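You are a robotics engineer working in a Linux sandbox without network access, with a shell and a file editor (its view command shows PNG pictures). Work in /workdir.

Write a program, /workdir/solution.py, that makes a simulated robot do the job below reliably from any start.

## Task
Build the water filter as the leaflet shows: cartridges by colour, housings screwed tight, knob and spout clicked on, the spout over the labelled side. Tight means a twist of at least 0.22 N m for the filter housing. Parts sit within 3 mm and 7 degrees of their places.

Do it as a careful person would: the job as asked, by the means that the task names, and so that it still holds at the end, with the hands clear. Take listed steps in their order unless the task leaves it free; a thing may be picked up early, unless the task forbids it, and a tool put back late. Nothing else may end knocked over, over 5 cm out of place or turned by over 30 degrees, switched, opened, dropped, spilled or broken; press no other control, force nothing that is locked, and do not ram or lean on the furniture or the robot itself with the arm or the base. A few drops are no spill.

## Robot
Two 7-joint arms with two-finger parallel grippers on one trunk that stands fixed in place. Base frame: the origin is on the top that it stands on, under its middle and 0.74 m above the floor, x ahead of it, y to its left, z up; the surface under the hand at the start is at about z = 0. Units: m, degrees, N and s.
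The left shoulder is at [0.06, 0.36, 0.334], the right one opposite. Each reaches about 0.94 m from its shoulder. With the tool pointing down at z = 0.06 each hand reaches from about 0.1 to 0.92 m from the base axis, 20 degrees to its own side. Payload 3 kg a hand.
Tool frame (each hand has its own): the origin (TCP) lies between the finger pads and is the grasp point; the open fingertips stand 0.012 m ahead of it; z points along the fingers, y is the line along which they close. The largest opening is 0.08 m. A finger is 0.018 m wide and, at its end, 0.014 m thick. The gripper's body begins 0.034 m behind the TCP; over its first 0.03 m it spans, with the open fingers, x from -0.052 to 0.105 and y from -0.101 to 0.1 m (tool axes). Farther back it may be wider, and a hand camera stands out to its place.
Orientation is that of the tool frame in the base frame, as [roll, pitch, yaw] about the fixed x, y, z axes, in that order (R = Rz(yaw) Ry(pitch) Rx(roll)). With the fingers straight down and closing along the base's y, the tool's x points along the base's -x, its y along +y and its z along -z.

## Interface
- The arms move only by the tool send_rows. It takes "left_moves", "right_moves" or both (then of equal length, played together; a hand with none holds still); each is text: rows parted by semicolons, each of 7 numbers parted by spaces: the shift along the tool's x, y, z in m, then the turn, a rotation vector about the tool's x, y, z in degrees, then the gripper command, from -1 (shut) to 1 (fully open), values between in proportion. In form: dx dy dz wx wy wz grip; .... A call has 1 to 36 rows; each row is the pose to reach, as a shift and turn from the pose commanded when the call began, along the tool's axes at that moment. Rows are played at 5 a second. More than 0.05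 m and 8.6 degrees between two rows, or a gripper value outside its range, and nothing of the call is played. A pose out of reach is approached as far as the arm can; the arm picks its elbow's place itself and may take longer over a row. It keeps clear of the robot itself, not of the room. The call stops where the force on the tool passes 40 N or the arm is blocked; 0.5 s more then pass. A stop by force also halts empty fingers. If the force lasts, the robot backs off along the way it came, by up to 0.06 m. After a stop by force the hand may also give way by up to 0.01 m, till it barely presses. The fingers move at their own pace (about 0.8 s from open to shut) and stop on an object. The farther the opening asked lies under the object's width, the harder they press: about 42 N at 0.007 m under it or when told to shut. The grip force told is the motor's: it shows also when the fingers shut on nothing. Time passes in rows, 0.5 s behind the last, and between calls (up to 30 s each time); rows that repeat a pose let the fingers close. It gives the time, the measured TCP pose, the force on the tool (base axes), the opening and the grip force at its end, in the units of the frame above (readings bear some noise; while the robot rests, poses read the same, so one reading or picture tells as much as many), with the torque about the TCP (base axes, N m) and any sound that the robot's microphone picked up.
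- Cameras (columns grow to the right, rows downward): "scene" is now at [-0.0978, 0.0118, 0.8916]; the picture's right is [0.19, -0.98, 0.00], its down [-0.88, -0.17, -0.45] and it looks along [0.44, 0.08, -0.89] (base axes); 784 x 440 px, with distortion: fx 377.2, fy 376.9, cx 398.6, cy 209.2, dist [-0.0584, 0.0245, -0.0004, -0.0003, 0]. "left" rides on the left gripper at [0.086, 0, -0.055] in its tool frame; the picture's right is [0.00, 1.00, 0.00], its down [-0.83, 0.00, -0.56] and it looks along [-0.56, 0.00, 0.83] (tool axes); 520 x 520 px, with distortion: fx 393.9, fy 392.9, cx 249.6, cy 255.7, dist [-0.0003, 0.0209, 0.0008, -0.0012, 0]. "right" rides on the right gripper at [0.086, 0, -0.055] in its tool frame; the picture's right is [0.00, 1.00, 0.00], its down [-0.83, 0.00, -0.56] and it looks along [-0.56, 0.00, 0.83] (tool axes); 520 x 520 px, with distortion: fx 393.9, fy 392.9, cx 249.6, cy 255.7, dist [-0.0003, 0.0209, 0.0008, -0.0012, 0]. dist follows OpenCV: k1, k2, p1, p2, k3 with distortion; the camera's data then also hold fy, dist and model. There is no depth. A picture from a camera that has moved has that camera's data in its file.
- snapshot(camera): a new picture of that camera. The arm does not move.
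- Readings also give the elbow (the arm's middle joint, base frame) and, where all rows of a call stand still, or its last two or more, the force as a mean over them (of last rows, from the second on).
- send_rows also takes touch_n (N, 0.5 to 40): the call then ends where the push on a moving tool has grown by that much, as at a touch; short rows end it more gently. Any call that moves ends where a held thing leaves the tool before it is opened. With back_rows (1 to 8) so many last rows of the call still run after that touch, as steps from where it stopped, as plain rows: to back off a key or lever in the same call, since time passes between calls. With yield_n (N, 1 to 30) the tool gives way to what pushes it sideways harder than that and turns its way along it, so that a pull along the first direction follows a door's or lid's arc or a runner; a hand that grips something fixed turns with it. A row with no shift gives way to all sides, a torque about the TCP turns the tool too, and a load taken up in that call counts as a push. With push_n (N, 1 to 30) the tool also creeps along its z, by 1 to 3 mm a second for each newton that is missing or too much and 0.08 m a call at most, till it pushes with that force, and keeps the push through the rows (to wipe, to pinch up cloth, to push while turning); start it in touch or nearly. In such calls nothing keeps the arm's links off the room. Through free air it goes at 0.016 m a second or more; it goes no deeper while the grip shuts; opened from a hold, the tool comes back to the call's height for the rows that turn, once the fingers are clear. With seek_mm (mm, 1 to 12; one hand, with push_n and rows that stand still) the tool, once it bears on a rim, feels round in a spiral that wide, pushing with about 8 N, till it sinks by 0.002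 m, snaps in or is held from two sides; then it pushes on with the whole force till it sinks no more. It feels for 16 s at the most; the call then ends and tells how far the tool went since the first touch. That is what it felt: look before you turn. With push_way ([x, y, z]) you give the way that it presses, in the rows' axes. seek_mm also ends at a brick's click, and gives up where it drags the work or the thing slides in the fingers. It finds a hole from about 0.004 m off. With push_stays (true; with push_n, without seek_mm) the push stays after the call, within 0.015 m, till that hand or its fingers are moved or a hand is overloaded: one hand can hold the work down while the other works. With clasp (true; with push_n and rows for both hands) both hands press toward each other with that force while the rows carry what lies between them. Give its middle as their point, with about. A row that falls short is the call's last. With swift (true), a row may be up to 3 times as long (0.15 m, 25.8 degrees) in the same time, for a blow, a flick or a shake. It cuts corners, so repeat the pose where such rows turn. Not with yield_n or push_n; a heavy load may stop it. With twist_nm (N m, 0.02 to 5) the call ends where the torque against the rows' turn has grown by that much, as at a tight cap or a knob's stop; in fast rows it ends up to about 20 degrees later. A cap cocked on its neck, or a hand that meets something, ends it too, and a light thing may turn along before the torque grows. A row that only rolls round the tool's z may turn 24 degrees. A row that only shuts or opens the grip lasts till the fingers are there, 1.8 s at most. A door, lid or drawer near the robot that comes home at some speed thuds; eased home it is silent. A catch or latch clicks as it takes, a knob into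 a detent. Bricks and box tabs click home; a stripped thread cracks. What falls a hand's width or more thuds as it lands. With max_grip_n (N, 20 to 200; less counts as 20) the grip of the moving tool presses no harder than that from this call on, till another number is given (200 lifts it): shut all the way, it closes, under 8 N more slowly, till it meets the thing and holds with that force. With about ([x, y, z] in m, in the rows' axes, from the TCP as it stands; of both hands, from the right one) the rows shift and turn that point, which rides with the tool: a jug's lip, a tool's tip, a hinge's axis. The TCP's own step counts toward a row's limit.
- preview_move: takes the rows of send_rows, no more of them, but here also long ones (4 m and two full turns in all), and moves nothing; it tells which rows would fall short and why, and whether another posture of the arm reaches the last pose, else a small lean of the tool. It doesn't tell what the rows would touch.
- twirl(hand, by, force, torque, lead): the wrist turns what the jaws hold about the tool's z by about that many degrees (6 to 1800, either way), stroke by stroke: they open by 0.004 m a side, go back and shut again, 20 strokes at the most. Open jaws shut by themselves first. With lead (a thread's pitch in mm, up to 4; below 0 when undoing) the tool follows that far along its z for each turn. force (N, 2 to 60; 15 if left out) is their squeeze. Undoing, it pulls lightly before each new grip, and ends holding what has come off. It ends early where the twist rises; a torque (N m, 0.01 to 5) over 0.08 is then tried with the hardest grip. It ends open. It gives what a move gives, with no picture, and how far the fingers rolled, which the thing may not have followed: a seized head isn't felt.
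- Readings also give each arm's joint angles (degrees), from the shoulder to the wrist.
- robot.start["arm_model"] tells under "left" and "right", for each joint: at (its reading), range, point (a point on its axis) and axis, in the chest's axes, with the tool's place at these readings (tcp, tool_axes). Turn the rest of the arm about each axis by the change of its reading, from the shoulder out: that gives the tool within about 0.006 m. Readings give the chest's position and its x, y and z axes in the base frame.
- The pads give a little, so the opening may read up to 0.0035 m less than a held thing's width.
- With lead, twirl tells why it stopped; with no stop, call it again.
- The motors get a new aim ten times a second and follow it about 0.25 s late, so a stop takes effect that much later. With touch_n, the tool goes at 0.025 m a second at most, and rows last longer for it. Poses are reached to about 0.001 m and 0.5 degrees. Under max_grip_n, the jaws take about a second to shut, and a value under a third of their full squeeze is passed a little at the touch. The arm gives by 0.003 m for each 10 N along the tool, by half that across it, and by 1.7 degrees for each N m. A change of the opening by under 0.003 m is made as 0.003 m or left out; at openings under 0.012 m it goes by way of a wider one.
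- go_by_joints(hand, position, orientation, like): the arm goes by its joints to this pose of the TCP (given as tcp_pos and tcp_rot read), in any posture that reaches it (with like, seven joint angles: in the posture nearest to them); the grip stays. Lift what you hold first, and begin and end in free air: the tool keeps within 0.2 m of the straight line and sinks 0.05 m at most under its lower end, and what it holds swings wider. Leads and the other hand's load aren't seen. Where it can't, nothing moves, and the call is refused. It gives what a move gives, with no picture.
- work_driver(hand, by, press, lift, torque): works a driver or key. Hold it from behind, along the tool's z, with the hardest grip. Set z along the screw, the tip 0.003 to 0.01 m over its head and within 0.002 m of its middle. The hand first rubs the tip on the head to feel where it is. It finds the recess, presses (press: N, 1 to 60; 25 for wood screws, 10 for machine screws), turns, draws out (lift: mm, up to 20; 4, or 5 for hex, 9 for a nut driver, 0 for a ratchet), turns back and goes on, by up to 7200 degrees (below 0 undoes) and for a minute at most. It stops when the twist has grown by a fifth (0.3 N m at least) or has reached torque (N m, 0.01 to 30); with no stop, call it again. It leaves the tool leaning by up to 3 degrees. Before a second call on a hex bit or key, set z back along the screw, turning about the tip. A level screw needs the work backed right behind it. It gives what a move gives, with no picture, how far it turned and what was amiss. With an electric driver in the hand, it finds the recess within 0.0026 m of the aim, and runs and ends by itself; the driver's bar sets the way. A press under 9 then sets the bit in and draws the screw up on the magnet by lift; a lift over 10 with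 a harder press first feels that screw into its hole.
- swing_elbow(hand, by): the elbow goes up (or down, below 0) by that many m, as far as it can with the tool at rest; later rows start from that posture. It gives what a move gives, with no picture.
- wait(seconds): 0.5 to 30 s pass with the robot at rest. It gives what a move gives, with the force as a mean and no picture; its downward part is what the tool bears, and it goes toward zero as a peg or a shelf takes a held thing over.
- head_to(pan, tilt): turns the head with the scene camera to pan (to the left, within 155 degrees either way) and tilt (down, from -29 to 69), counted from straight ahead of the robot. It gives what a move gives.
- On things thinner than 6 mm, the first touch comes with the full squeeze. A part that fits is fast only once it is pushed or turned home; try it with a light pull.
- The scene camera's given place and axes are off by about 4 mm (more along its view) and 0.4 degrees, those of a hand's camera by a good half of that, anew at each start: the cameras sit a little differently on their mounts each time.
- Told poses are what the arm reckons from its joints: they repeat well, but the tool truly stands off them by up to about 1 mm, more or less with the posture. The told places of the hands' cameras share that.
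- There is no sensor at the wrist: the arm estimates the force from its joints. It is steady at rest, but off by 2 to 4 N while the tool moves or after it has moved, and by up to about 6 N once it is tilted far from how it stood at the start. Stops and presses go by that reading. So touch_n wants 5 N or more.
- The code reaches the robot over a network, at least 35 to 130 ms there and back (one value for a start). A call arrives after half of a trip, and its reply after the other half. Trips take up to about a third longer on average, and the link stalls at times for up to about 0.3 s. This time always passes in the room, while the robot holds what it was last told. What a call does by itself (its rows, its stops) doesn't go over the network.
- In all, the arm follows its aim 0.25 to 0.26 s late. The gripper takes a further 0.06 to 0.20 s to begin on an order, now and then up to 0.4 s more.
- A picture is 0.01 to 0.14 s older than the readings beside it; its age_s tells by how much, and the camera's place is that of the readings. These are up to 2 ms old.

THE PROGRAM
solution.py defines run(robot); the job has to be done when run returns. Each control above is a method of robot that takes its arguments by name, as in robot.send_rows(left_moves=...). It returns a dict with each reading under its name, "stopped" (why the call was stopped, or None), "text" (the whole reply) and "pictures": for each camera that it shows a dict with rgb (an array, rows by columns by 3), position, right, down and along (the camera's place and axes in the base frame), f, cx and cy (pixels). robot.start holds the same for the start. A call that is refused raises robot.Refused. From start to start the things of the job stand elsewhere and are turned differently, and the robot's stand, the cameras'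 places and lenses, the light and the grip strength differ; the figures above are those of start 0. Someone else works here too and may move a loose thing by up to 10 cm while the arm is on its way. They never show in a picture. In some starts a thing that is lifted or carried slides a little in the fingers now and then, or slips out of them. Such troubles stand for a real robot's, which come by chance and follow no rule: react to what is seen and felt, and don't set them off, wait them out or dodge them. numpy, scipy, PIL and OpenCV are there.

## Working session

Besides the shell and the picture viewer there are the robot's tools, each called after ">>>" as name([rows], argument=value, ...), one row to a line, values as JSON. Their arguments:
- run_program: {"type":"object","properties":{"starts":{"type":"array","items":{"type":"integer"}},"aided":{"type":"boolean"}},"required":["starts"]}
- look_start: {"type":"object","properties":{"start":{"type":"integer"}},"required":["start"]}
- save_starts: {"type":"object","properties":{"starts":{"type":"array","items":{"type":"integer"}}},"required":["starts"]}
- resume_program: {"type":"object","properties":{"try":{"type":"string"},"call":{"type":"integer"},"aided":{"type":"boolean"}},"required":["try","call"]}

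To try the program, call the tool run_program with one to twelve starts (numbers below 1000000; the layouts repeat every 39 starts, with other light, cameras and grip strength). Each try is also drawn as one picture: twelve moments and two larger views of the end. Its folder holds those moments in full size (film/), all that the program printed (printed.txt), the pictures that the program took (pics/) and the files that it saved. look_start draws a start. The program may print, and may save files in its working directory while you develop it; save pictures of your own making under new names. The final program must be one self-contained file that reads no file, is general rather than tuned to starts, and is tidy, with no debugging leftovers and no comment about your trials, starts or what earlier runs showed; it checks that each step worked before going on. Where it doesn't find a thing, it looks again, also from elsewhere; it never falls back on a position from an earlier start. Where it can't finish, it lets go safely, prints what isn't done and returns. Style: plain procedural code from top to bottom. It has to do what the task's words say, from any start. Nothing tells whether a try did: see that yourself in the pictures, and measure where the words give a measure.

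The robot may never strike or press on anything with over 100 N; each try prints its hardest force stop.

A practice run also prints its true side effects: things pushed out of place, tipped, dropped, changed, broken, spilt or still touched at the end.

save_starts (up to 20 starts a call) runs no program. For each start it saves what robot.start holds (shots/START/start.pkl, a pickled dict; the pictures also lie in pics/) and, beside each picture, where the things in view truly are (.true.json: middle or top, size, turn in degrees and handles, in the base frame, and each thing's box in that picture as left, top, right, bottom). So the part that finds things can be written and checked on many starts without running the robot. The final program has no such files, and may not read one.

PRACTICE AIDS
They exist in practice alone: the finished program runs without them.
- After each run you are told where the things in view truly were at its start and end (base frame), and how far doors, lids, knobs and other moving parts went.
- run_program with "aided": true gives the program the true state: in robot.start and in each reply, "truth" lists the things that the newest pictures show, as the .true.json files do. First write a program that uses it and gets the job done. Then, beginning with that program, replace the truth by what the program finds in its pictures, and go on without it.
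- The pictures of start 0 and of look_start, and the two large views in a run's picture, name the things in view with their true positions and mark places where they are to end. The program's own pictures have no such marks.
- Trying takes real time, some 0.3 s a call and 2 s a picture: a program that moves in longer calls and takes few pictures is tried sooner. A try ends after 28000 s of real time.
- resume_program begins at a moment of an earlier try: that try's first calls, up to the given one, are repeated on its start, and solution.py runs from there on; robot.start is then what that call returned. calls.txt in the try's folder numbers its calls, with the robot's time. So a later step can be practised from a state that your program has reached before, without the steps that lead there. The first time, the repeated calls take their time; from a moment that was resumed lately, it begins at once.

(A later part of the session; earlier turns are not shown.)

>>> run_program(starts=[80,81,82,83,84,85,86,87], aided=true)

```text
start 80: the program ran to its end; ended at 474 s after 236 calls; force stops 0; side effects: none; picture: runs/028_start80/film.png
truly, at the start (base frame, m): filter base middle [0.277, -0.278, 0.032], turned 88.0 degrees; sealing ring middle [0.379, 0.209, 0.023], turned -86.0 degrees; sediment cartridge middle [0.259, 0.275, 0.056], turned 2.0 degrees; sealing ring middle [0.385, 0.122, 0.023], turned -86.0 degrees; carbon cartridge middle [0.275, 0.476, 0.056], turned 22.0 degrees; sealing ring middle [0.391, 0.036, 0.023], turned -86.0 degrees; mineral cartridge middle [0.427, 0.331, 0.056], turned -6.0 degrees; filter housing middle [0.408, -0.207, 0.065], turned -23.0 degrees; filter housing middle [0.41, -0.371, 0.028],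 turned -83.0 degrees; filter housing middle [0.562, -0.274, 0.028], turned -139.0 degrees; valve knob middle [0.491, 0.264, 0.01], turned -127.0 degrees; filter spout middle [0.408, -0.061, 0.095], turned 4.0 degrees; filter leaflet middle [0.664, 0.087, 0.133], turned -87.0 degrees; ribbed parts board middle [0.387, 0.099, 0.016], turned -86.0 degrees; milk pan middle [0.44, -0.76, 0.189], turned -170.0 degrees; rice canister middle [0.69, -0.74, 0.208], turned -90.0 degrees
truly, at the end (base frame, m): filter base middle [0.277, -0.278, 0.032], turned 88.0 degrees; sealing ring middle [0.379, 0.21, 0.023], turned -86.0 degrees; sediment cartridge middle [0.19, -0.013, 0.018], turned -3.0 degrees; sealing ring middle [0.271, -0.413, 0.04], turned -148.0 degrees; carbon cartridge middle [0.275, 0.476, 0.056], turned 22.0 degrees; sealing ring middle [0.391, 0.036, 0.023], turned -86.0 degrees; mineral cartridge middle [0.427, 0.331, 0.056], turned -6.0 degrees; filter housing middle [0.53, -0.151, 0.028], turned 167.0 degrees; filter housing middle [0.41, -0.371, 0.028], turned -83.0 degrees; filter housing middle [0.562, -0.274, 0.028], turned -139.0 degrees; valve knob middle [0.434, 0.23, 0.01], turned -125.0 degrees; filter spout middle [0.408, -0.06, 0.095], turned 4.0 degrees; milk pan middle [0.44, -0.76, 0.189], turned -170.0 degrees; lid middle [0.69, -0.74, 0.283], turned -90.0 degrees; rice canister middle [0.69, -0.74, 0.208], turned -90.0 degrees
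Trouble: the ring 1 left the fingers
Trouble: the ring 1 left the fingers
~~~~~~~^^^^^^^^^^^^^^^
  File "solution.py", line 2053, in persist
    if not _persist(*a):
           ~~~~~~~~^^^^
  File "solution.py", line 1881, in persist
    step(*arguments)
    ~~~~^^^^^^^^^^^^
  File "solution.py", line 2042, in t_knob
    pick(cheapest(best_site(h, 'knob', things['knob']['pose'], HOLDS['knob'][0]) for h in HANDS)); h = state['load']['hand']
    ~~~~^^^^^^^^^^^^^^^^^^^^^^^^^^^^^^^^^^^^^^^^^^^^^^^^^^^^^^^^^^^^^^^^^^^^^^^^^^^^^^^^^^^^^^^^^
  File "solution.py", line 1548, in pick
    hand, name = site['hand'], site['name']
                 ~~~~^^^^^^^^
KeyError: 'hand'

calls 236 time 473.8 cpu 158

start 81: the program ran to its end; ended at 752 s after 364 calls; force stops 0; side effects: none; picture: runs/028_start81/film.png
truly, at the start (base frame, m): filter base middle [0.237, 0.048, 0.032], turned -68.0 degrees; sealing ring middle [0.469, 0.202, 0.023], turned -88.0 degrees; sediment cartridge middle [0.209, 0.295, 0.056], turned 176.0 degrees; sealing ring middle [0.473, 0.115, 0.023], turned -88.0 degrees; carbon cartridge middle [0.338, 0.438, 0.056], turned -149.0 degrees; sealing ring middle [0.476, 0.028, 0.023], turned -88.0 degrees; mineral cartridge middle [0.397, 0.327, 0.056], turned -157.0 degrees; filter housing middle [0.245, -0.288, 0.028], turned 99.0 degrees; filter housing middle [0.424, -0.365, 0.028], turned -123.0 degrees; filter housing middle [0.506, -0.221, 0.028], turned -23.0 degrees; valve knob middle [0.443, 0.394, 0.01], turned 73.0 degrees; filter spout middle [0.49, -0.069, 0.095], turned 2.0 degrees; filter leaflet middle [0.664, 0.079, 0.133], turned -90.0 degrees; ribbed parts board middle [0.474, 0.092, 0.016], turned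 -88.0 degrees
truly, at the end (base frame, m): filter base middle [0.236, 0.049, 0.032], turned -68.0 degrees; sealing ring middle [0.186, 0.174, 0.04], turned -40.0 degrees; sediment cartridge middle [0.363, 0.12, 0.018], turned 168.0 degrees; sealing ring middle [0.473, 0.115, 0.023], turned -88.0 degrees; carbon cartridge middle [0.338, 0.438, 0.056], turned -149.0 degrees; sealing ring middle [0.476, 0.028, 0.023], turned -88.0 degrees; mineral cartridge middle [0.397, 0.327, 0.056], turned -157.0 degrees; filter housing middle [0.245, -0.288, 0.028], turned 99.0 degrees; filter housing middle [0.424, -0.365, 0.028], turned -123.0 degrees; filter housing middle [0.539, -0.146, 0.028], turned 66.0 degrees; valve knob middle [0.293, -0.092, 0.055], turned 70.0 degrees; filter spout middle [0.245, -0.062, 0.124], turned -66.0 degrees; lid middle [0.69, -0.69, 0.283], turned -90.0 degrees
Trouble: the ring 1 left the fingers
The filter is built.
calls 364 time 751.6 cpu 203

start 82: the program ran to its end; ended at 1040 s after 495 calls; force stops 0; side effects: none; picture: runs/028_start82/film.png
truly, at the start (base frame, m): filter base middle [0.297, -0.097, 0.032], turned 95.0 degrees; sealing ring middle [0.475, 0.078, 0.023], turned -99.0 degrees; sediment cartridge middle [0.202, 0.229, 0.056], turned -81.0 degrees; sealing ring middle [0.461, -0.007, 0.023], turned -99.0 degrees; carbon cartridge middle [0.238, 0.37, 0.056], turned 96.0 degrees; sealing ring middle [0.447, -0.093, 0.023], turned -99.0 degrees; mineral cartridge middle [0.259, 0.19, 0.056], turned -87.0 degrees; filter housing middle [0.274, -0.319, 0.028], turned 106.0 degrees; filter housing middle [0.415, -0.467, 0.028], turned 150.0 degrees; filter housing middle [0.517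, -0.296, 0.028], turned 103.0 degrees; valve knob middle [0.509, 0.159, 0.01], turned -27.0 degrees; filter spout middle [0.441, -0.192, 0.095], turned -9.0 degrees; filter leaflet middle [0.647, 0.009, 0.133], turned -88.0 degrees; ribbed parts board middle [0.457, -0.03, 0.016], turned -99.0 degrees
truly, at the end (base frame, m): filter base middle [0.297, -0.097, 0.032], turned 95.0 degrees; sealing ring middle [0.475, 0.078, 0.023], turned -99.0 degrees; sediment cartridge middle [0.104, 0.156, 0.019], turned 140.0 degrees; sealing ring middle [0.31, -0.231, 0.04], turned -127.0 degrees; carbon cartridge middle [0.238, 0.37, 0.056], turned 96.0 degrees; sealing ring middle [0.447, -0.093, 0.023], turned -99.0 degrees; mineral cartridge middle [0.259, 0.19, 0.056], turned -87.0 degrees; filter housing middle [0.308, -0.368, 0.028], turned 159.0 degrees; filter housing middle [0.415, -0.467, 0.028], turned 150.0 degrees; filter housing middle [0.517, -0.296, 0.028], turned 103.0 degrees; valve knob middle [0.437, 0.527, 0.014], turned 124.0 degrees; filter spout middle [0.321, 0.011, 0.124], turned 96.0 degrees
Trouble: the ring 1 left the fingers
Trouble: the knob is not where it was
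Trouble: the knob is not where it was
Trouble: the knob is not where it was
Trouble: the knob is not where it was
Trouble: the knob is not where it was
Trouble: the knob is not where it was
Trouble: the knob is not where it was
The filter is built.
calls 495 time 1039.5 cpu 320

start 83: the program ran to its end; ended at 141 s after 83 calls; force stops 0; side effects: none; picture: runs/028_start83/film.png
truly, at the start (base frame, m): filter base middle [0.172, -0.047, 0.032], turned -83.0 degrees; sealing ring middle [0.36, 0.095, 0.023], turned -90.0 degrees; sediment cartridge middle [0.174, 0.265, 0.056], turned -122.0 degrees; sealing ring middle [0.36, 0.008, 0.023], turned -90.0 degrees; carbon cartridge middle [0.402, 0.325, 0.056], turned -77.0 degrees; sealing ring middle [0.36, -0.079, 0.023], turned -90.0 degrees; mineral cartridge middle [0.333, 0.203, 0.056], turned -37.0 degrees; filter housing middle [0.282, -0.27, 0.028], turned 59.0 degrees; filter housing middle [0.214, -0.424, 0.028], turned -158.0 degrees; filter housing middle [0.378, -0.352, 0.028], turned -105.0 degrees; valve knob middle [0.424, 0.169, 0.01], turned 136.0 degrees; filter spout middle [0.37, -0.177, 0.095], turned 0.0 degrees; filter leaflet middle [0.568, -0.047, 0.133], turned -90.0 degrees; ribbed parts board middle [0.36, -0.015, 0.016], turned -90.0 degrees; lid middle [0.59, -0.79, 0.283], turned -90.0 degrees; rice canister middle [0.59, -0.79, 0.208], turned -90.0 degrees
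truly, at the end (base frame, m): filter base middle [0.171, -0.047, 0.032], turned -83.0 degrees; sealing ring middle [0.155, 0.087, 0.04], turned -80.0 degrees; sediment cartridge middle [0.174, 0.265, 0.056], turned -122.0 degrees; carbon cartridge middle [0.402, 0.325, 0.056], turned -77.0 degrees; sealing ring middle [0.36, -0.079, 0.023], turned -90.0 degrees; mineral cartridge middle [0.333, 0.203, 0.056], turned -37.0 degrees; filter housing middle [0.214, -0.424, 0.028], turned -158.0 degrees; filter spout middle [0.37, -0.177, 0.095], turned 0.0 degrees; ribbed parts board middle [0.36, -0.015, 0.016], turned -90.0 degrees
Trouble: the ring 1 left the fingers
~~~^^^^^^^^^^^^^^^
  File "solution.py", line 2053, in persist
    if not _persist(*a):
           ~~~~~~~~^^^^
  File "solution.py", line 1881, in persist
    step(*arguments)
    ~~~~^^^^^^^^^^^^
  File "solution.py", line 2037, in t_topple
    pick(cheapest(best_site(h, name, things[name]['pose'], HOLDS['cartridge'][0]) for h in HANDS)); h = state['load']['hand']
    ~~~~^^^^^^^^^^^^^^^^^^^^^^^^^^^^^^^^^^^^^^^^^^^^^^^^^^^^^^^^^^^^^^^^^^^^^^^^^^^^^^^^^^^^^^^^^^
  File "solution.py", line 1548, in pick
    hand, name = site['hand'], site['name']
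                 ~~~~^^^^^^^^
KeyError: 'hand'

calls 83 time 141.1 cpu 36

start 84: the program ran to its end; ended at 879 s after 446 calls; force stops 0; side effects: none; picture: runs/028_start84/film.png
truly, at the start (base frame, m): filter base middle [0.228, -0.005, 0.032], turned -124.0 degrees; sealing ring middle [0.504, 0.128, 0.023], turned -100.0 degrees; sediment cartridge middle [0.355, 0.24, 0.056], turned -30.0 degrees; sealing ring middle [0.489, 0.043, 0.023], turned -100.0 degrees; carbon cartridge middle [0.297, 0.388, 0.056], turned 161.0 degrees; sealing ring middle [0.473, -0.043, 0.023], turned -100.0 degrees; mineral cartridge middle [0.217, 0.246, 0.056], turned -34.0 degrees; filter housing middle [0.286, -0.261, 0.028], turned 41.0 degrees; filter housing middle [0.249, -0.426, 0.028], turned -9.0 degrees; filter housing middle [0.434, -0.25, 0.028], turned -180.0 degrees; valve knob middle [0.297, 0.308, 0.01], turned 104.0 degrees; filter spout middle [0.465, -0.141, 0.095], turned -10.0 degrees; filter leaflet middle [0.665, -0.155, 0.133], turned -90.0 degrees; ribbed parts board middle [0.485, 0.02, 0.016], turned -100.0 degrees
truly, at the end (base frame, m): filter base middle [0.228, -0.005, 0.032], turned -125.0 degrees; sealing ring middle [0.505, 0.128, 0.023], turned -101.0 degrees; sediment cartridge middle [0.356, -0.124, 0.019], turned 121.0 degrees; sealing ring middle [0.489, 0.043, 0.023], turned -100.0 degrees; carbon cartridge middle [0.297, 0.388, 0.056], turned 161.0 degrees; sealing ring middle [0.304, 0.107, 0.04], turned -40.0 degrees; mineral cartridge middle [0.217, 0.246, 0.056], turned -34.0 degrees; filter housing middle [0.327, -0.219, 0.028], turned 131.0 degrees; filter housing middle [0.249,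 -0.426, 0.028], turned -9.0 degrees; filter housing middle [0.438, -0.252, 0.028], turned -96.0 degrees; valve knob middle [0.141, -0.13, 0.055], turned 86.0 degrees; filter spout middle [0.14, -0.073, 0.124], turned -122.0 degrees
Trouble: the ring 3 left the fingers
The filter is built.
calls 446 time 879.2 cpu 224

start 85: the program ran to its end; ended at 218 s after 118 calls; force stops 0; side effects: none; picture: runs/028_start85/film.png
truly, at the start (base frame, m): filter base middle [0.208, 0.05, 0.032], turned -102.0 degrees; sealing ring middle [0.371, 0.185, 0.023], turned -94.0 degrees; sediment cartridge middle [0.251, 0.381, 0.056], turned -48.0 degrees; sealing ring middle [0.365, 0.098, 0.023], turned -94.0 degrees; carbon cartridge middle [0.335, 0.323, 0.056], turned -98.0 degrees; sealing ring middle [0.358, 0.012, 0.023], turned -94.0 degrees; mineral cartridge middle [0.227, 0.29, 0.056], turned -83.0 degrees; filter housing middle [0.205, -0.266, 0.028], turned -107.0 degrees; filter housing middle [0.31, -0.31, 0.028], turned 90.0 degrees; filter housing middle [0.552, -0.24, 0.028], turned -53.0 degrees; valve knob middle [0.399, 0.296, 0.01], turned -176.0 degrees; filter spout middle [0.36, -0.087, 0.095], turned -4.0 degrees; filter leaflet middle [0.574, 0.148, 0.133], turned -77.0 degrees; ribbed parts board middle [0.363, 0.075, 0.016], turned -94.0 degrees
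truly, at the end (base frame, m): filter base middle [0.208, 0.05, 0.032], turned -102.0 degrees; sealing ring middle [0.371, 0.185, 0.023], turned -94.0 degrees; sediment cartridge middle [0.251, 0.381, 0.056], turned -48.0 degrees; sealing ring middle [0.236, 0.182, 0.04], turned -77.0 degrees; carbon cartridge middle [0.335, 0.323, 0.056], turned -98.0 degrees; sealing ring middle [0.358, 0.012, 0.023], turned -94.0 degrees; mineral cartridge middle [0.227, 0.29, 0.056], turned -83.0 degrees; filter housing middle [0.205, -0.266, 0.028], turned -107.0 degrees; filter housing middle [0.31, -0.31, 0.028], turned 90.0 degrees; filter housing middle [0.66, -0.159, 0.028], turned -144.0 degrees; valve knob middle [0.399, 0.296, 0.01], turned -176.0 degrees; filter spout middle [0.36, -0.087, 0.095], turned -4.0 degrees; milk pan middle [0.44, -0.71, 0.189], turned -170.0 degrees; lid middle [0.69, -0.69, 0.283], turned -90.0 degrees; rice canister middle [0.69, -0.69, 0.208], turned -90.0 degrees
Trouble: the ring 1 left the fingers
~~~^^^^^^^^^^^^^^^
  File "solution.py", line 2053, in persist
    if not _persist(*a):
           ~~~~~~~~^^^^
  File "solution.py", line 1881, in persist
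    step(*arguments)
    ~~~~^^^^^^^^^^^^
  File "solution.py", line 2037, in t_topple
    pick(cheapest(best_site(h, name, things[name]['pose'], HOLDS['cartridge'][0]) for h in HANDS)); h = state['load']['hand']
    ~~~~^^^^^^^^^^^^^^^^^^^^^^^^^^^^^^^^^^^^^^^^^^^^^^^^^^^^^^^^^^^^^^^^^^^^^^^^^^^^^^^^^^^^^^^^^^
  File "solution.py", line 1548, in pick
    hand, name = site['hand'], site['name']
                 ~~~~^^^^^^^^
KeyError: 'hand'

calls 118 time 218.1 cpu 78

start 86: the program ran to its end; ended at 1257 s after 591 calls; force stops 0; side effects: none; picture: runs/028_start86/film.png
truly, at the start (base frame, m): filter base middle [0.251, 0.091, 0.032], turned 49.0 degrees; sealing ring middle [0.481, 0.206, 0.023], turned -92.0 degrees; sediment cartridge middle [0.362, 0.308, 0.056], turned 48.0 degrees; sealing ring middle [0.478, 0.119, 0.023], turned -92.0 degrees; carbon cartridge middle [0.474, 0.51, 0.056], turned 154.0 degrees; sealing ring middle [0.474, 0.032, 0.023], turned -92.0 degrees; mineral cartridge middle [0.255, 0.35, 0.056], turned -122.0 degrees; filter housing middle [0.356, -0.208, 0.028], turned -106.0 degrees; filter housing middle [0.122, -0.178, 0.028], turned -29.0 degrees; filter housing middle [0.494, -0.194, 0.028], turned -172.0 degrees; valve knob middle [0.433, 0.334, 0.01], turned -6.0 degrees; filter spout middle [0.481, -0.066, 0.095], turned -2.0 degrees; filter leaflet middle [0.661, 0.078, 0.133], turned -89.0 degrees; ribbed parts board middle [0.477, 0.096, 0.016], turned -92.0 degrees
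truly, at the end (base frame, m): filter base middle [0.25, 0.093, 0.032], turned 49.0 degrees; sealing ring middle [0.162, -0.009, 0.04], turned 161.0 degrees; sediment cartridge middle [0.249, -0.096, 0.018], turned 135.0 degrees; sealing ring middle [0.479, 0.118, 0.023], turned -90.0 degrees; carbon cartridge middle [0.474, 0.51, 0.056], turned 154.0 degrees; sealing ring middle [0.474, 0.032, 0.023], turned -92.0 degrees; mineral cartridge middle [0.255, 0.35, 0.056], turned -122.0 degrees; filter housing middle [0.351, -0.206, 0.028], turned 166.0 degrees; filter housing middle [0.122, -0.178, 0.028], turned -29.0 degrees; filter housing middle [0.478, -0.086, 0.028], turned -81.0 degrees; valve knob middle [0.417, 0.162, 0.014], turned 81.0 degrees; filter spout middle [0.39, -0.11, 0.018], turned 16.0 degrees; lid middle [0.69, -0.69, 0.283], turned -90.0 degrees
Trouble: the ring 3 left the fingers
Trouble: the knob is not where it was
Trouble: the knob is not where it was
Trouble: the knob is not where it was
Trouble: the knob is not where it was
Trouble: the knob is not where it was
Trouble: the knob is not where it was
Trouble: the knob does not click home
Trouble: no hand can take the part
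Trouble: no hand can take the part
Trouble: no hand can take the part
Trouble: no hand can take the part
Trouble: no hand can take the part
Trouble: no hand can take the part
Trouble: no hand can take the part
The filter is built.
calls 591 time 1256.5 cpu 439

start 87: the program ran to its end; ended at 480 s after 227 calls; force stops 0; side effects: none; picture: runs/028_start87/film.png
truly, at the start (base frame, m): filter base middle [0.228, 0.069, 0.032], turned 119.0 degrees; sealing ring middle [0.446, 0.213, 0.023], turned -90.0 degrees; sediment cartridge middle [0.369, 0.341, 0.056], turned -161.0 degrees; sealing ring middle [0.447, 0.126, 0.023], turned -90.0 degrees; carbon cartridge middle [0.398, 0.518, 0.056], turned 6.0 degrees; sealing ring middle [0.447, 0.039, 0.023], turned -90.0 degrees; mineral cartridge middle [0.3, 0.342, 0.056], turned 158.0 degrees; filter housing middle [0.265, -0.179, 0.028], turned 37.0 degrees; filter housing middle [0.264, -0.297, 0.028], turned 77.0 degrees; filter housing middle [0.474, -0.268, 0.028], turned 67.0 degrees; valve knob middle [0.475, 0.294, 0.01], turned 148.0 degrees; filter spout middle [0.457, -0.059, 0.095], turned 0.0 degrees; filter leaflet middle [0.645, 0.066, 0.133], turned -86.0 degrees; ribbed parts board middle [0.447, 0.103, 0.016], turned -90.0 degrees
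truly, at the end (base frame, m): filter base middle [0.228, 0.069, 0.032], turned 119.0 degrees; sealing ring middle [0.447, 0.214, 0.023], turned -91.0 degrees; sediment cartridge middle [0.356, 0.486, 0.018], turned -112.0 degrees; sealing ring middle [0.447, 0.126, 0.023], turned -90.0 degrees; carbon cartridge middle [0.398, 0.518, 0.056], turned 6.0 degrees; sealing ring middle [0.293, -0.05, 0.04], turned -125.0 degrees; mineral cartridge middle [0.3, 0.342, 0.056], turned 158.0 degrees; filter housing middle [0.311, -0.144, 0.028], turned -55.0 degrees; filter housing middle [0.264, -0.297, 0.028], turned 77.0 degrees; filter housing middle [0.474, -0.268, 0.028], turned 67.0 degrees; valve knob middle [0.532, 0.295, 0.01], turned 151.0 degrees; filter spout middle [0.457, -0.059, 0.095], turned 0.0 degrees; milk pan middle [0.44, -0.71, 0.189], turned -170.0 degrees; lid middle [0.69, -0.69, 0.283], turned -90.0 degrees; rice canister middle [0.69, -0.69, 0.208], turned -90.0 degrees
Trouble: the ring 2 left the fingers
~~~~~~~^^^^^^^^^^^^^^^
  File "solution.py", line 2053, in persist
    if not _persist(*a):
           ~~~~~~~~^^^^
  File "solution.py", line 1881, in persist
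    step(*arguments)
    ~~~~^^^^^^^^^^^^
  File "solution.py", line 2042, in t_knob
    pick(cheapest(best_site(h, 'knob', things['knob']['pose'], HOLDS['knob'][0]) for h in HANDS)); h = state['load']['hand']
    ~~~~^^^^^^^^^^^^^^^^^^^^^^^^^^^^^^^^^^^^^^^^^^^^^^^^^^^^^^^^^^^^^^^^^^^^^^^^^^^^^^^^^^^^^^^^^
  File "solution.py", line 1548, in pick
    hand, name = site['hand'], site['name']
                 ~~~~^^^^^^^^
KeyError: 'hand'

calls 227 time 480.1 cpu 163
```

```bash
cd /workdir; ls; ls runs | tail -20; wc -l src/*.py; cat dev/mk.sh; cat dev/hooks.py; cat dev/x4.py
```

```text
__pycache__
dev
pics
runs
shots
solution.py
src
src_bak1
src_bak2
src_bak3
start0
view
027_start67
027_start68
027_start69
027_start70
027_start71
027_start72
027_start73
027_start74
027_start75
027_start76
027_start77
027_start79
028_start80
028_start81
028_start82
028_start83
028_start84
028_start85
028_start86
028_start87
  228 src/p1.py
  109 src/p2.py
  105 src/p3.py
  192 src/p4.py
  334 src/p5.py
  379 src/p6.py
  119 src/p7.py
  481 src/p8.py
 1947 total
cd /workdir; cat src/p*.py dev/hooks.py $1 > solution.py; python3 -m py_compile solution.py; python3 -m pyflakes solution.py 2>/dev/null | grep -v redefinition


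# ================= dev hooks
import pickle, copy, traceback
np.set_printoptions(precision=4, suppress=True, linewidth=220)
LOG = []; DEV = {'calls': 0, 'truth': [], 'pic': 0}
KEY = {'leaflet': 'leaflet', 'base': 'filter base', 'board': 'board', 'ring': 'sealing ring', 'housing': 'housing', 'knob': 'knob', 'spout': 'spout', 'beige cartridge': 'sediment', 'black cartridge': 'carbon', 'blue cartridge': 'mineral'}
def log(*a):
    open('log.txt', 'a').write('%d t%.0f ' % (DEV['calls'], state['reply']['time']) + ' '.join(str(x) for x in a) + '\n')
def mm(v): return '[' + ' '.join('%.1f' % (1000 * x) for x in v) + ']'
def true_of(name, pose):
    kind = kind_of(name); c = (pose @ shift(z=SIZE.get(kind, (0, 0))[1] / 2))[:3, 3]
    if kind == 'spout': c = (pose @ shift(0.033, 0, 0.0825))[:3, 3]
    t = min([t for t in DEV['truth'] if KEY.get(name, KEY.get(kind)) in t['name']], key=lambda t: np.linalg.norm(c - t['centre']), default=None)
    return c, t
def err(name, pose):
    c, t = true_of(name, pose)
    if t is None: return '?'
    yaw = np.degrees(np.arctan2(pose[1, 0], pose[0, 0])) if tilt_of(pose) < 45 else np.degrees(np.arctan2(pose[1, 2], pose[0, 2]))
    return 'err' + mm(c - t['centre']) + ' yaw %.1f/%s tilt %.1f/%s' % (yaw, t['yaw'], tilt_of(pose), t['tilt'])
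class Spy:
    def __init__(s, robot): s.r = robot; s.start = robot.start; s.Refused = robot.Refused
    def __getattr__(s, control):
        def go(**a):
            DEV['calls'] += 1
            r = getattr(s.r, control)(**a)
            if control == 'snapshot':
                DEV['truth'] = r.get('truth') or []
                p = dict(r['pictures'][a['camera']]); p['png'] = cv2.imencode('.png', p.pop('rgb'))[1]
                pickle.dump(dict(p, truth=r.get('truth'), reply={k: v for k, v in state['reply'].items() if k not in ('pictures', 'truth')}, cam=a['camera'], things=things,
                                 state={k: v for k, v in state.items() if k not in ('robot', 'reply')}), open('c%04d.pkl' % DEV['calls'], 'wb'))
            else:
                extra = [l[:200] for l in r['text'].split('\n') if l and not l.startswith(('time', 'left_', 'right_', 'chest', 'head pan', 'left joint', 'right joint', 'stops so'))]
                if extra: log('   >>', control, extra)
            return r
        return go
def feel(h):
    r = state['reply']; return 'z %.4f F %s M %s gap %s %s' % (r[h + '_tcp_pos'][2], r[h + '_ft_force'], r[h + '_moment'], r[h + '_finger_gap'], r[h + '_grip_force'])
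def note(what, *a):
    if what == 'find': log(what, a[0], '%.2f' % a[1])
    elif what == 'fit': log(what, a[0], *['| %.2f %s' % (f[2], err(a[0], f[0])) for f in a[1]])
    elif what == 'hold': log(what, a[0], '%.2f %.2f' % (a[3][0][2], a[3][1][2]), err(a[0], a[1]), 'change', (as_motion(inverse(tool_pose(state['load']['hand'])) @ a[1] @ inverse(state['load']['hold'])) * [1e3, 1e3, 1e3, 1, 1, 1]).round(1))
    elif what == 'seat': log(what, a[0], 'tilted %.2f flat %.2f' % (a[2], a[3]), err(a[0], a[1]))
    elif what == 'peek':
        if 'truth' in state['robot'].start:
            state['robot'].snapshot(camera=a[0]); t = true_of(a[1], things[a[1]]['pose'])[1]; log(what, t and (t['centre'], t['tilt']), tool_pose(a[0])[:3, 3], feel(a[0]), joints(a[0]).round())
    elif what == 'down': log(what, mm(tool_pose(a[0])[:3, 3] - a[1][:3, 3]), feel(a[0]))
    elif what == 'survey': log(what, a[0], [(n, things[n]['pose'][:3, 3].round(3).tolist(), round(tilt_of(things[n]['pose']))) for n in state['lost'] if n in things])
    elif what in ('grip', 'touch', 'seek', 'push'): log(what, a[0], a[1] if isinstance(a[1], str) else '%.1f' % (1000 * a[1]), feel(a[0]))
    elif what == 'twist': log(what, '%.0f' % a[2], 'sum %.0f' % things[a[1]]['turned'], str(a[3])[:12], feel(a[0]), joints(a[0]).round())
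    elif what in ('over', 'fitted'):
        if 'truth' in state['robot'].start:
            state['robot'].snapshot(camera=a[0]); c, t = true_of(a[1], things[a[1]]['pose']); b = true_of('base', things['base']['pose'])[1]
            if t and b:
                B = shift(*b['centre'][:2]) @ things['base']['pose'] @ inverse(things['base']['pose']) @ turn(Z, np.degrees(np.arctan2(things['base']['pose'][1, 0], things['base']['pose'][0, 0])))
                log(what, a[1], 'true offset', mm(np.array(t['centre']) - true_of(a[1], B @ a[2])[0]), 'tilt', t['tilt'], 'yaw', t['yaw'])
    else: log(what, *a)
_go_to = go_to
def go_to(site):
    log('SITE', site['hand'], site['name'], 'cost %.2f' % site['cost'], ('lean %d' % np.degrees(np.arctan2(site['hold'][0, 2], -site['hold'][2, 2])) if site['hold'] is not None else 'SHOVE'), 'aside' + mm(site['aside']) if site['aside'].any() else '', 'daring' * state['daring'], site['pose'][:3, 3], site['above'].round(), site['back'], site['ahead']); _go_to(site)
_print = print
def print(*a): log('PRINT', *a); _print(*a)
_run = run
def run(robot):
    try: _run(Spy(robot))
    except Exception: print(traceback.format_exc()[-600:])
    _print('calls', DEV['calls'], 'time', state['reply']['time'], 'cpu', round(time.process_time()))

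# ---- probe: whole ring, shoves, turned knob, dropped spout
exec(open('/workdir/dev/x3.py').read()) if False else None
R4 = {}
def seed(): return R4.setdefault('R', np.random.default_rng(int(state['robot'].start['pictures']['scene']['f'] * 1e4)))
def once(key):
    if key in R4: return False
    R4[key] = 1; return True
def t_whole():
    if once('whole'):
        pick(cheapest(best_site(h, n, things[n]['pose'], HOLDS['ring'][2]) for h in HANDS for n in ('ring 1', 'ring 2', 'ring 3')))
        log('WHOLE', feel('left'), feel('right'))
    do_ring(0)
def t_shove(name, key):
    if once(key):
        state['daring'] = 1; sites = list(shoves(name)); sites = [s for s in sites if 0.05 < length(s['aside']) < 0.14] or sites
        if sites:
            s = sites[seed().integers(len(sites))]; want = (s['shoved'] @ shift(z=MIDDLE[kind_of(name)]))[:3, 3]
            shove(s); log('SHOVED', name, 'aside', mm(s['aside']), 'axis', s['pose'][:3, 2], 'miss', mm(middle_of(name) - want), 'axis now', things[name]['pose'][:3, 2])
def t_topple():
    name = 'beige cartridge'
    if once('topple'):
        pick(cheapest(best_site(h, name, things[name]['pose'], HOLDS['cartridge'][0]) for h in HANDS)); h = state['load']['hand']
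        s = resting_site(h, name, state['load']['hold'], None, True); go_to(s); g = tool_goal(s, s['pose']); come_down(h, g, 0.01)
        slide(h, tool_pose(h) @ turn(Y, -25)); let_go(); lose(name); rise(h); survey()
def t_knob():
    if once('knob'):
        pick(cheapest(best_site(h, 'knob', things['knob']['pose'], HOLDS['knob'][0]) for h in HANDS)); h = state['load']['hand']
        s = resting_site(h, 'knob', state['load']['hold'], None, True); go_to(s)
        slide(h, tool_pose(h) @ turn(Y, seed().choice([-1, 1]) * 60)); let_go(); call('wait', seconds=1); lose('knob'); survey()
    install(['knob'], shift(STEM, 0, 0.045))
def t_spout():
    if once('spout'):
        pick(picking_site(['spout'], STEPS[-1][-1] if False else shift(SOCKET, 0, 0.042) @ turn(Z, -90))); h = state['load']['hand']
        slide(h, shift(*seed().normal(0, 0.02, 2) - [0.04, 0], -0.02) @ tool_pose(h)); let_go(); call('wait', seconds=1); lose('spout'); survey()
    install(['spout'], shift(SOCKET, 0, 0.042) @ turn(Z, -90))
_persist = persist
def persist(*a):
    if not _persist(*a):
        log('GAVE UP'); 
        if state['load']: let_go()
    return True
STEPS[1:] = [('whole', t_whole), ('shove', t_shove, 'housing 3', 'a'), ('topple', t_topple), ('shove', t_shove, 'beige cartridge', 'b'), ('shove', t_shove, 'knob', 'c'), ('knob', t_knob), ('spout', t_spout)]
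```

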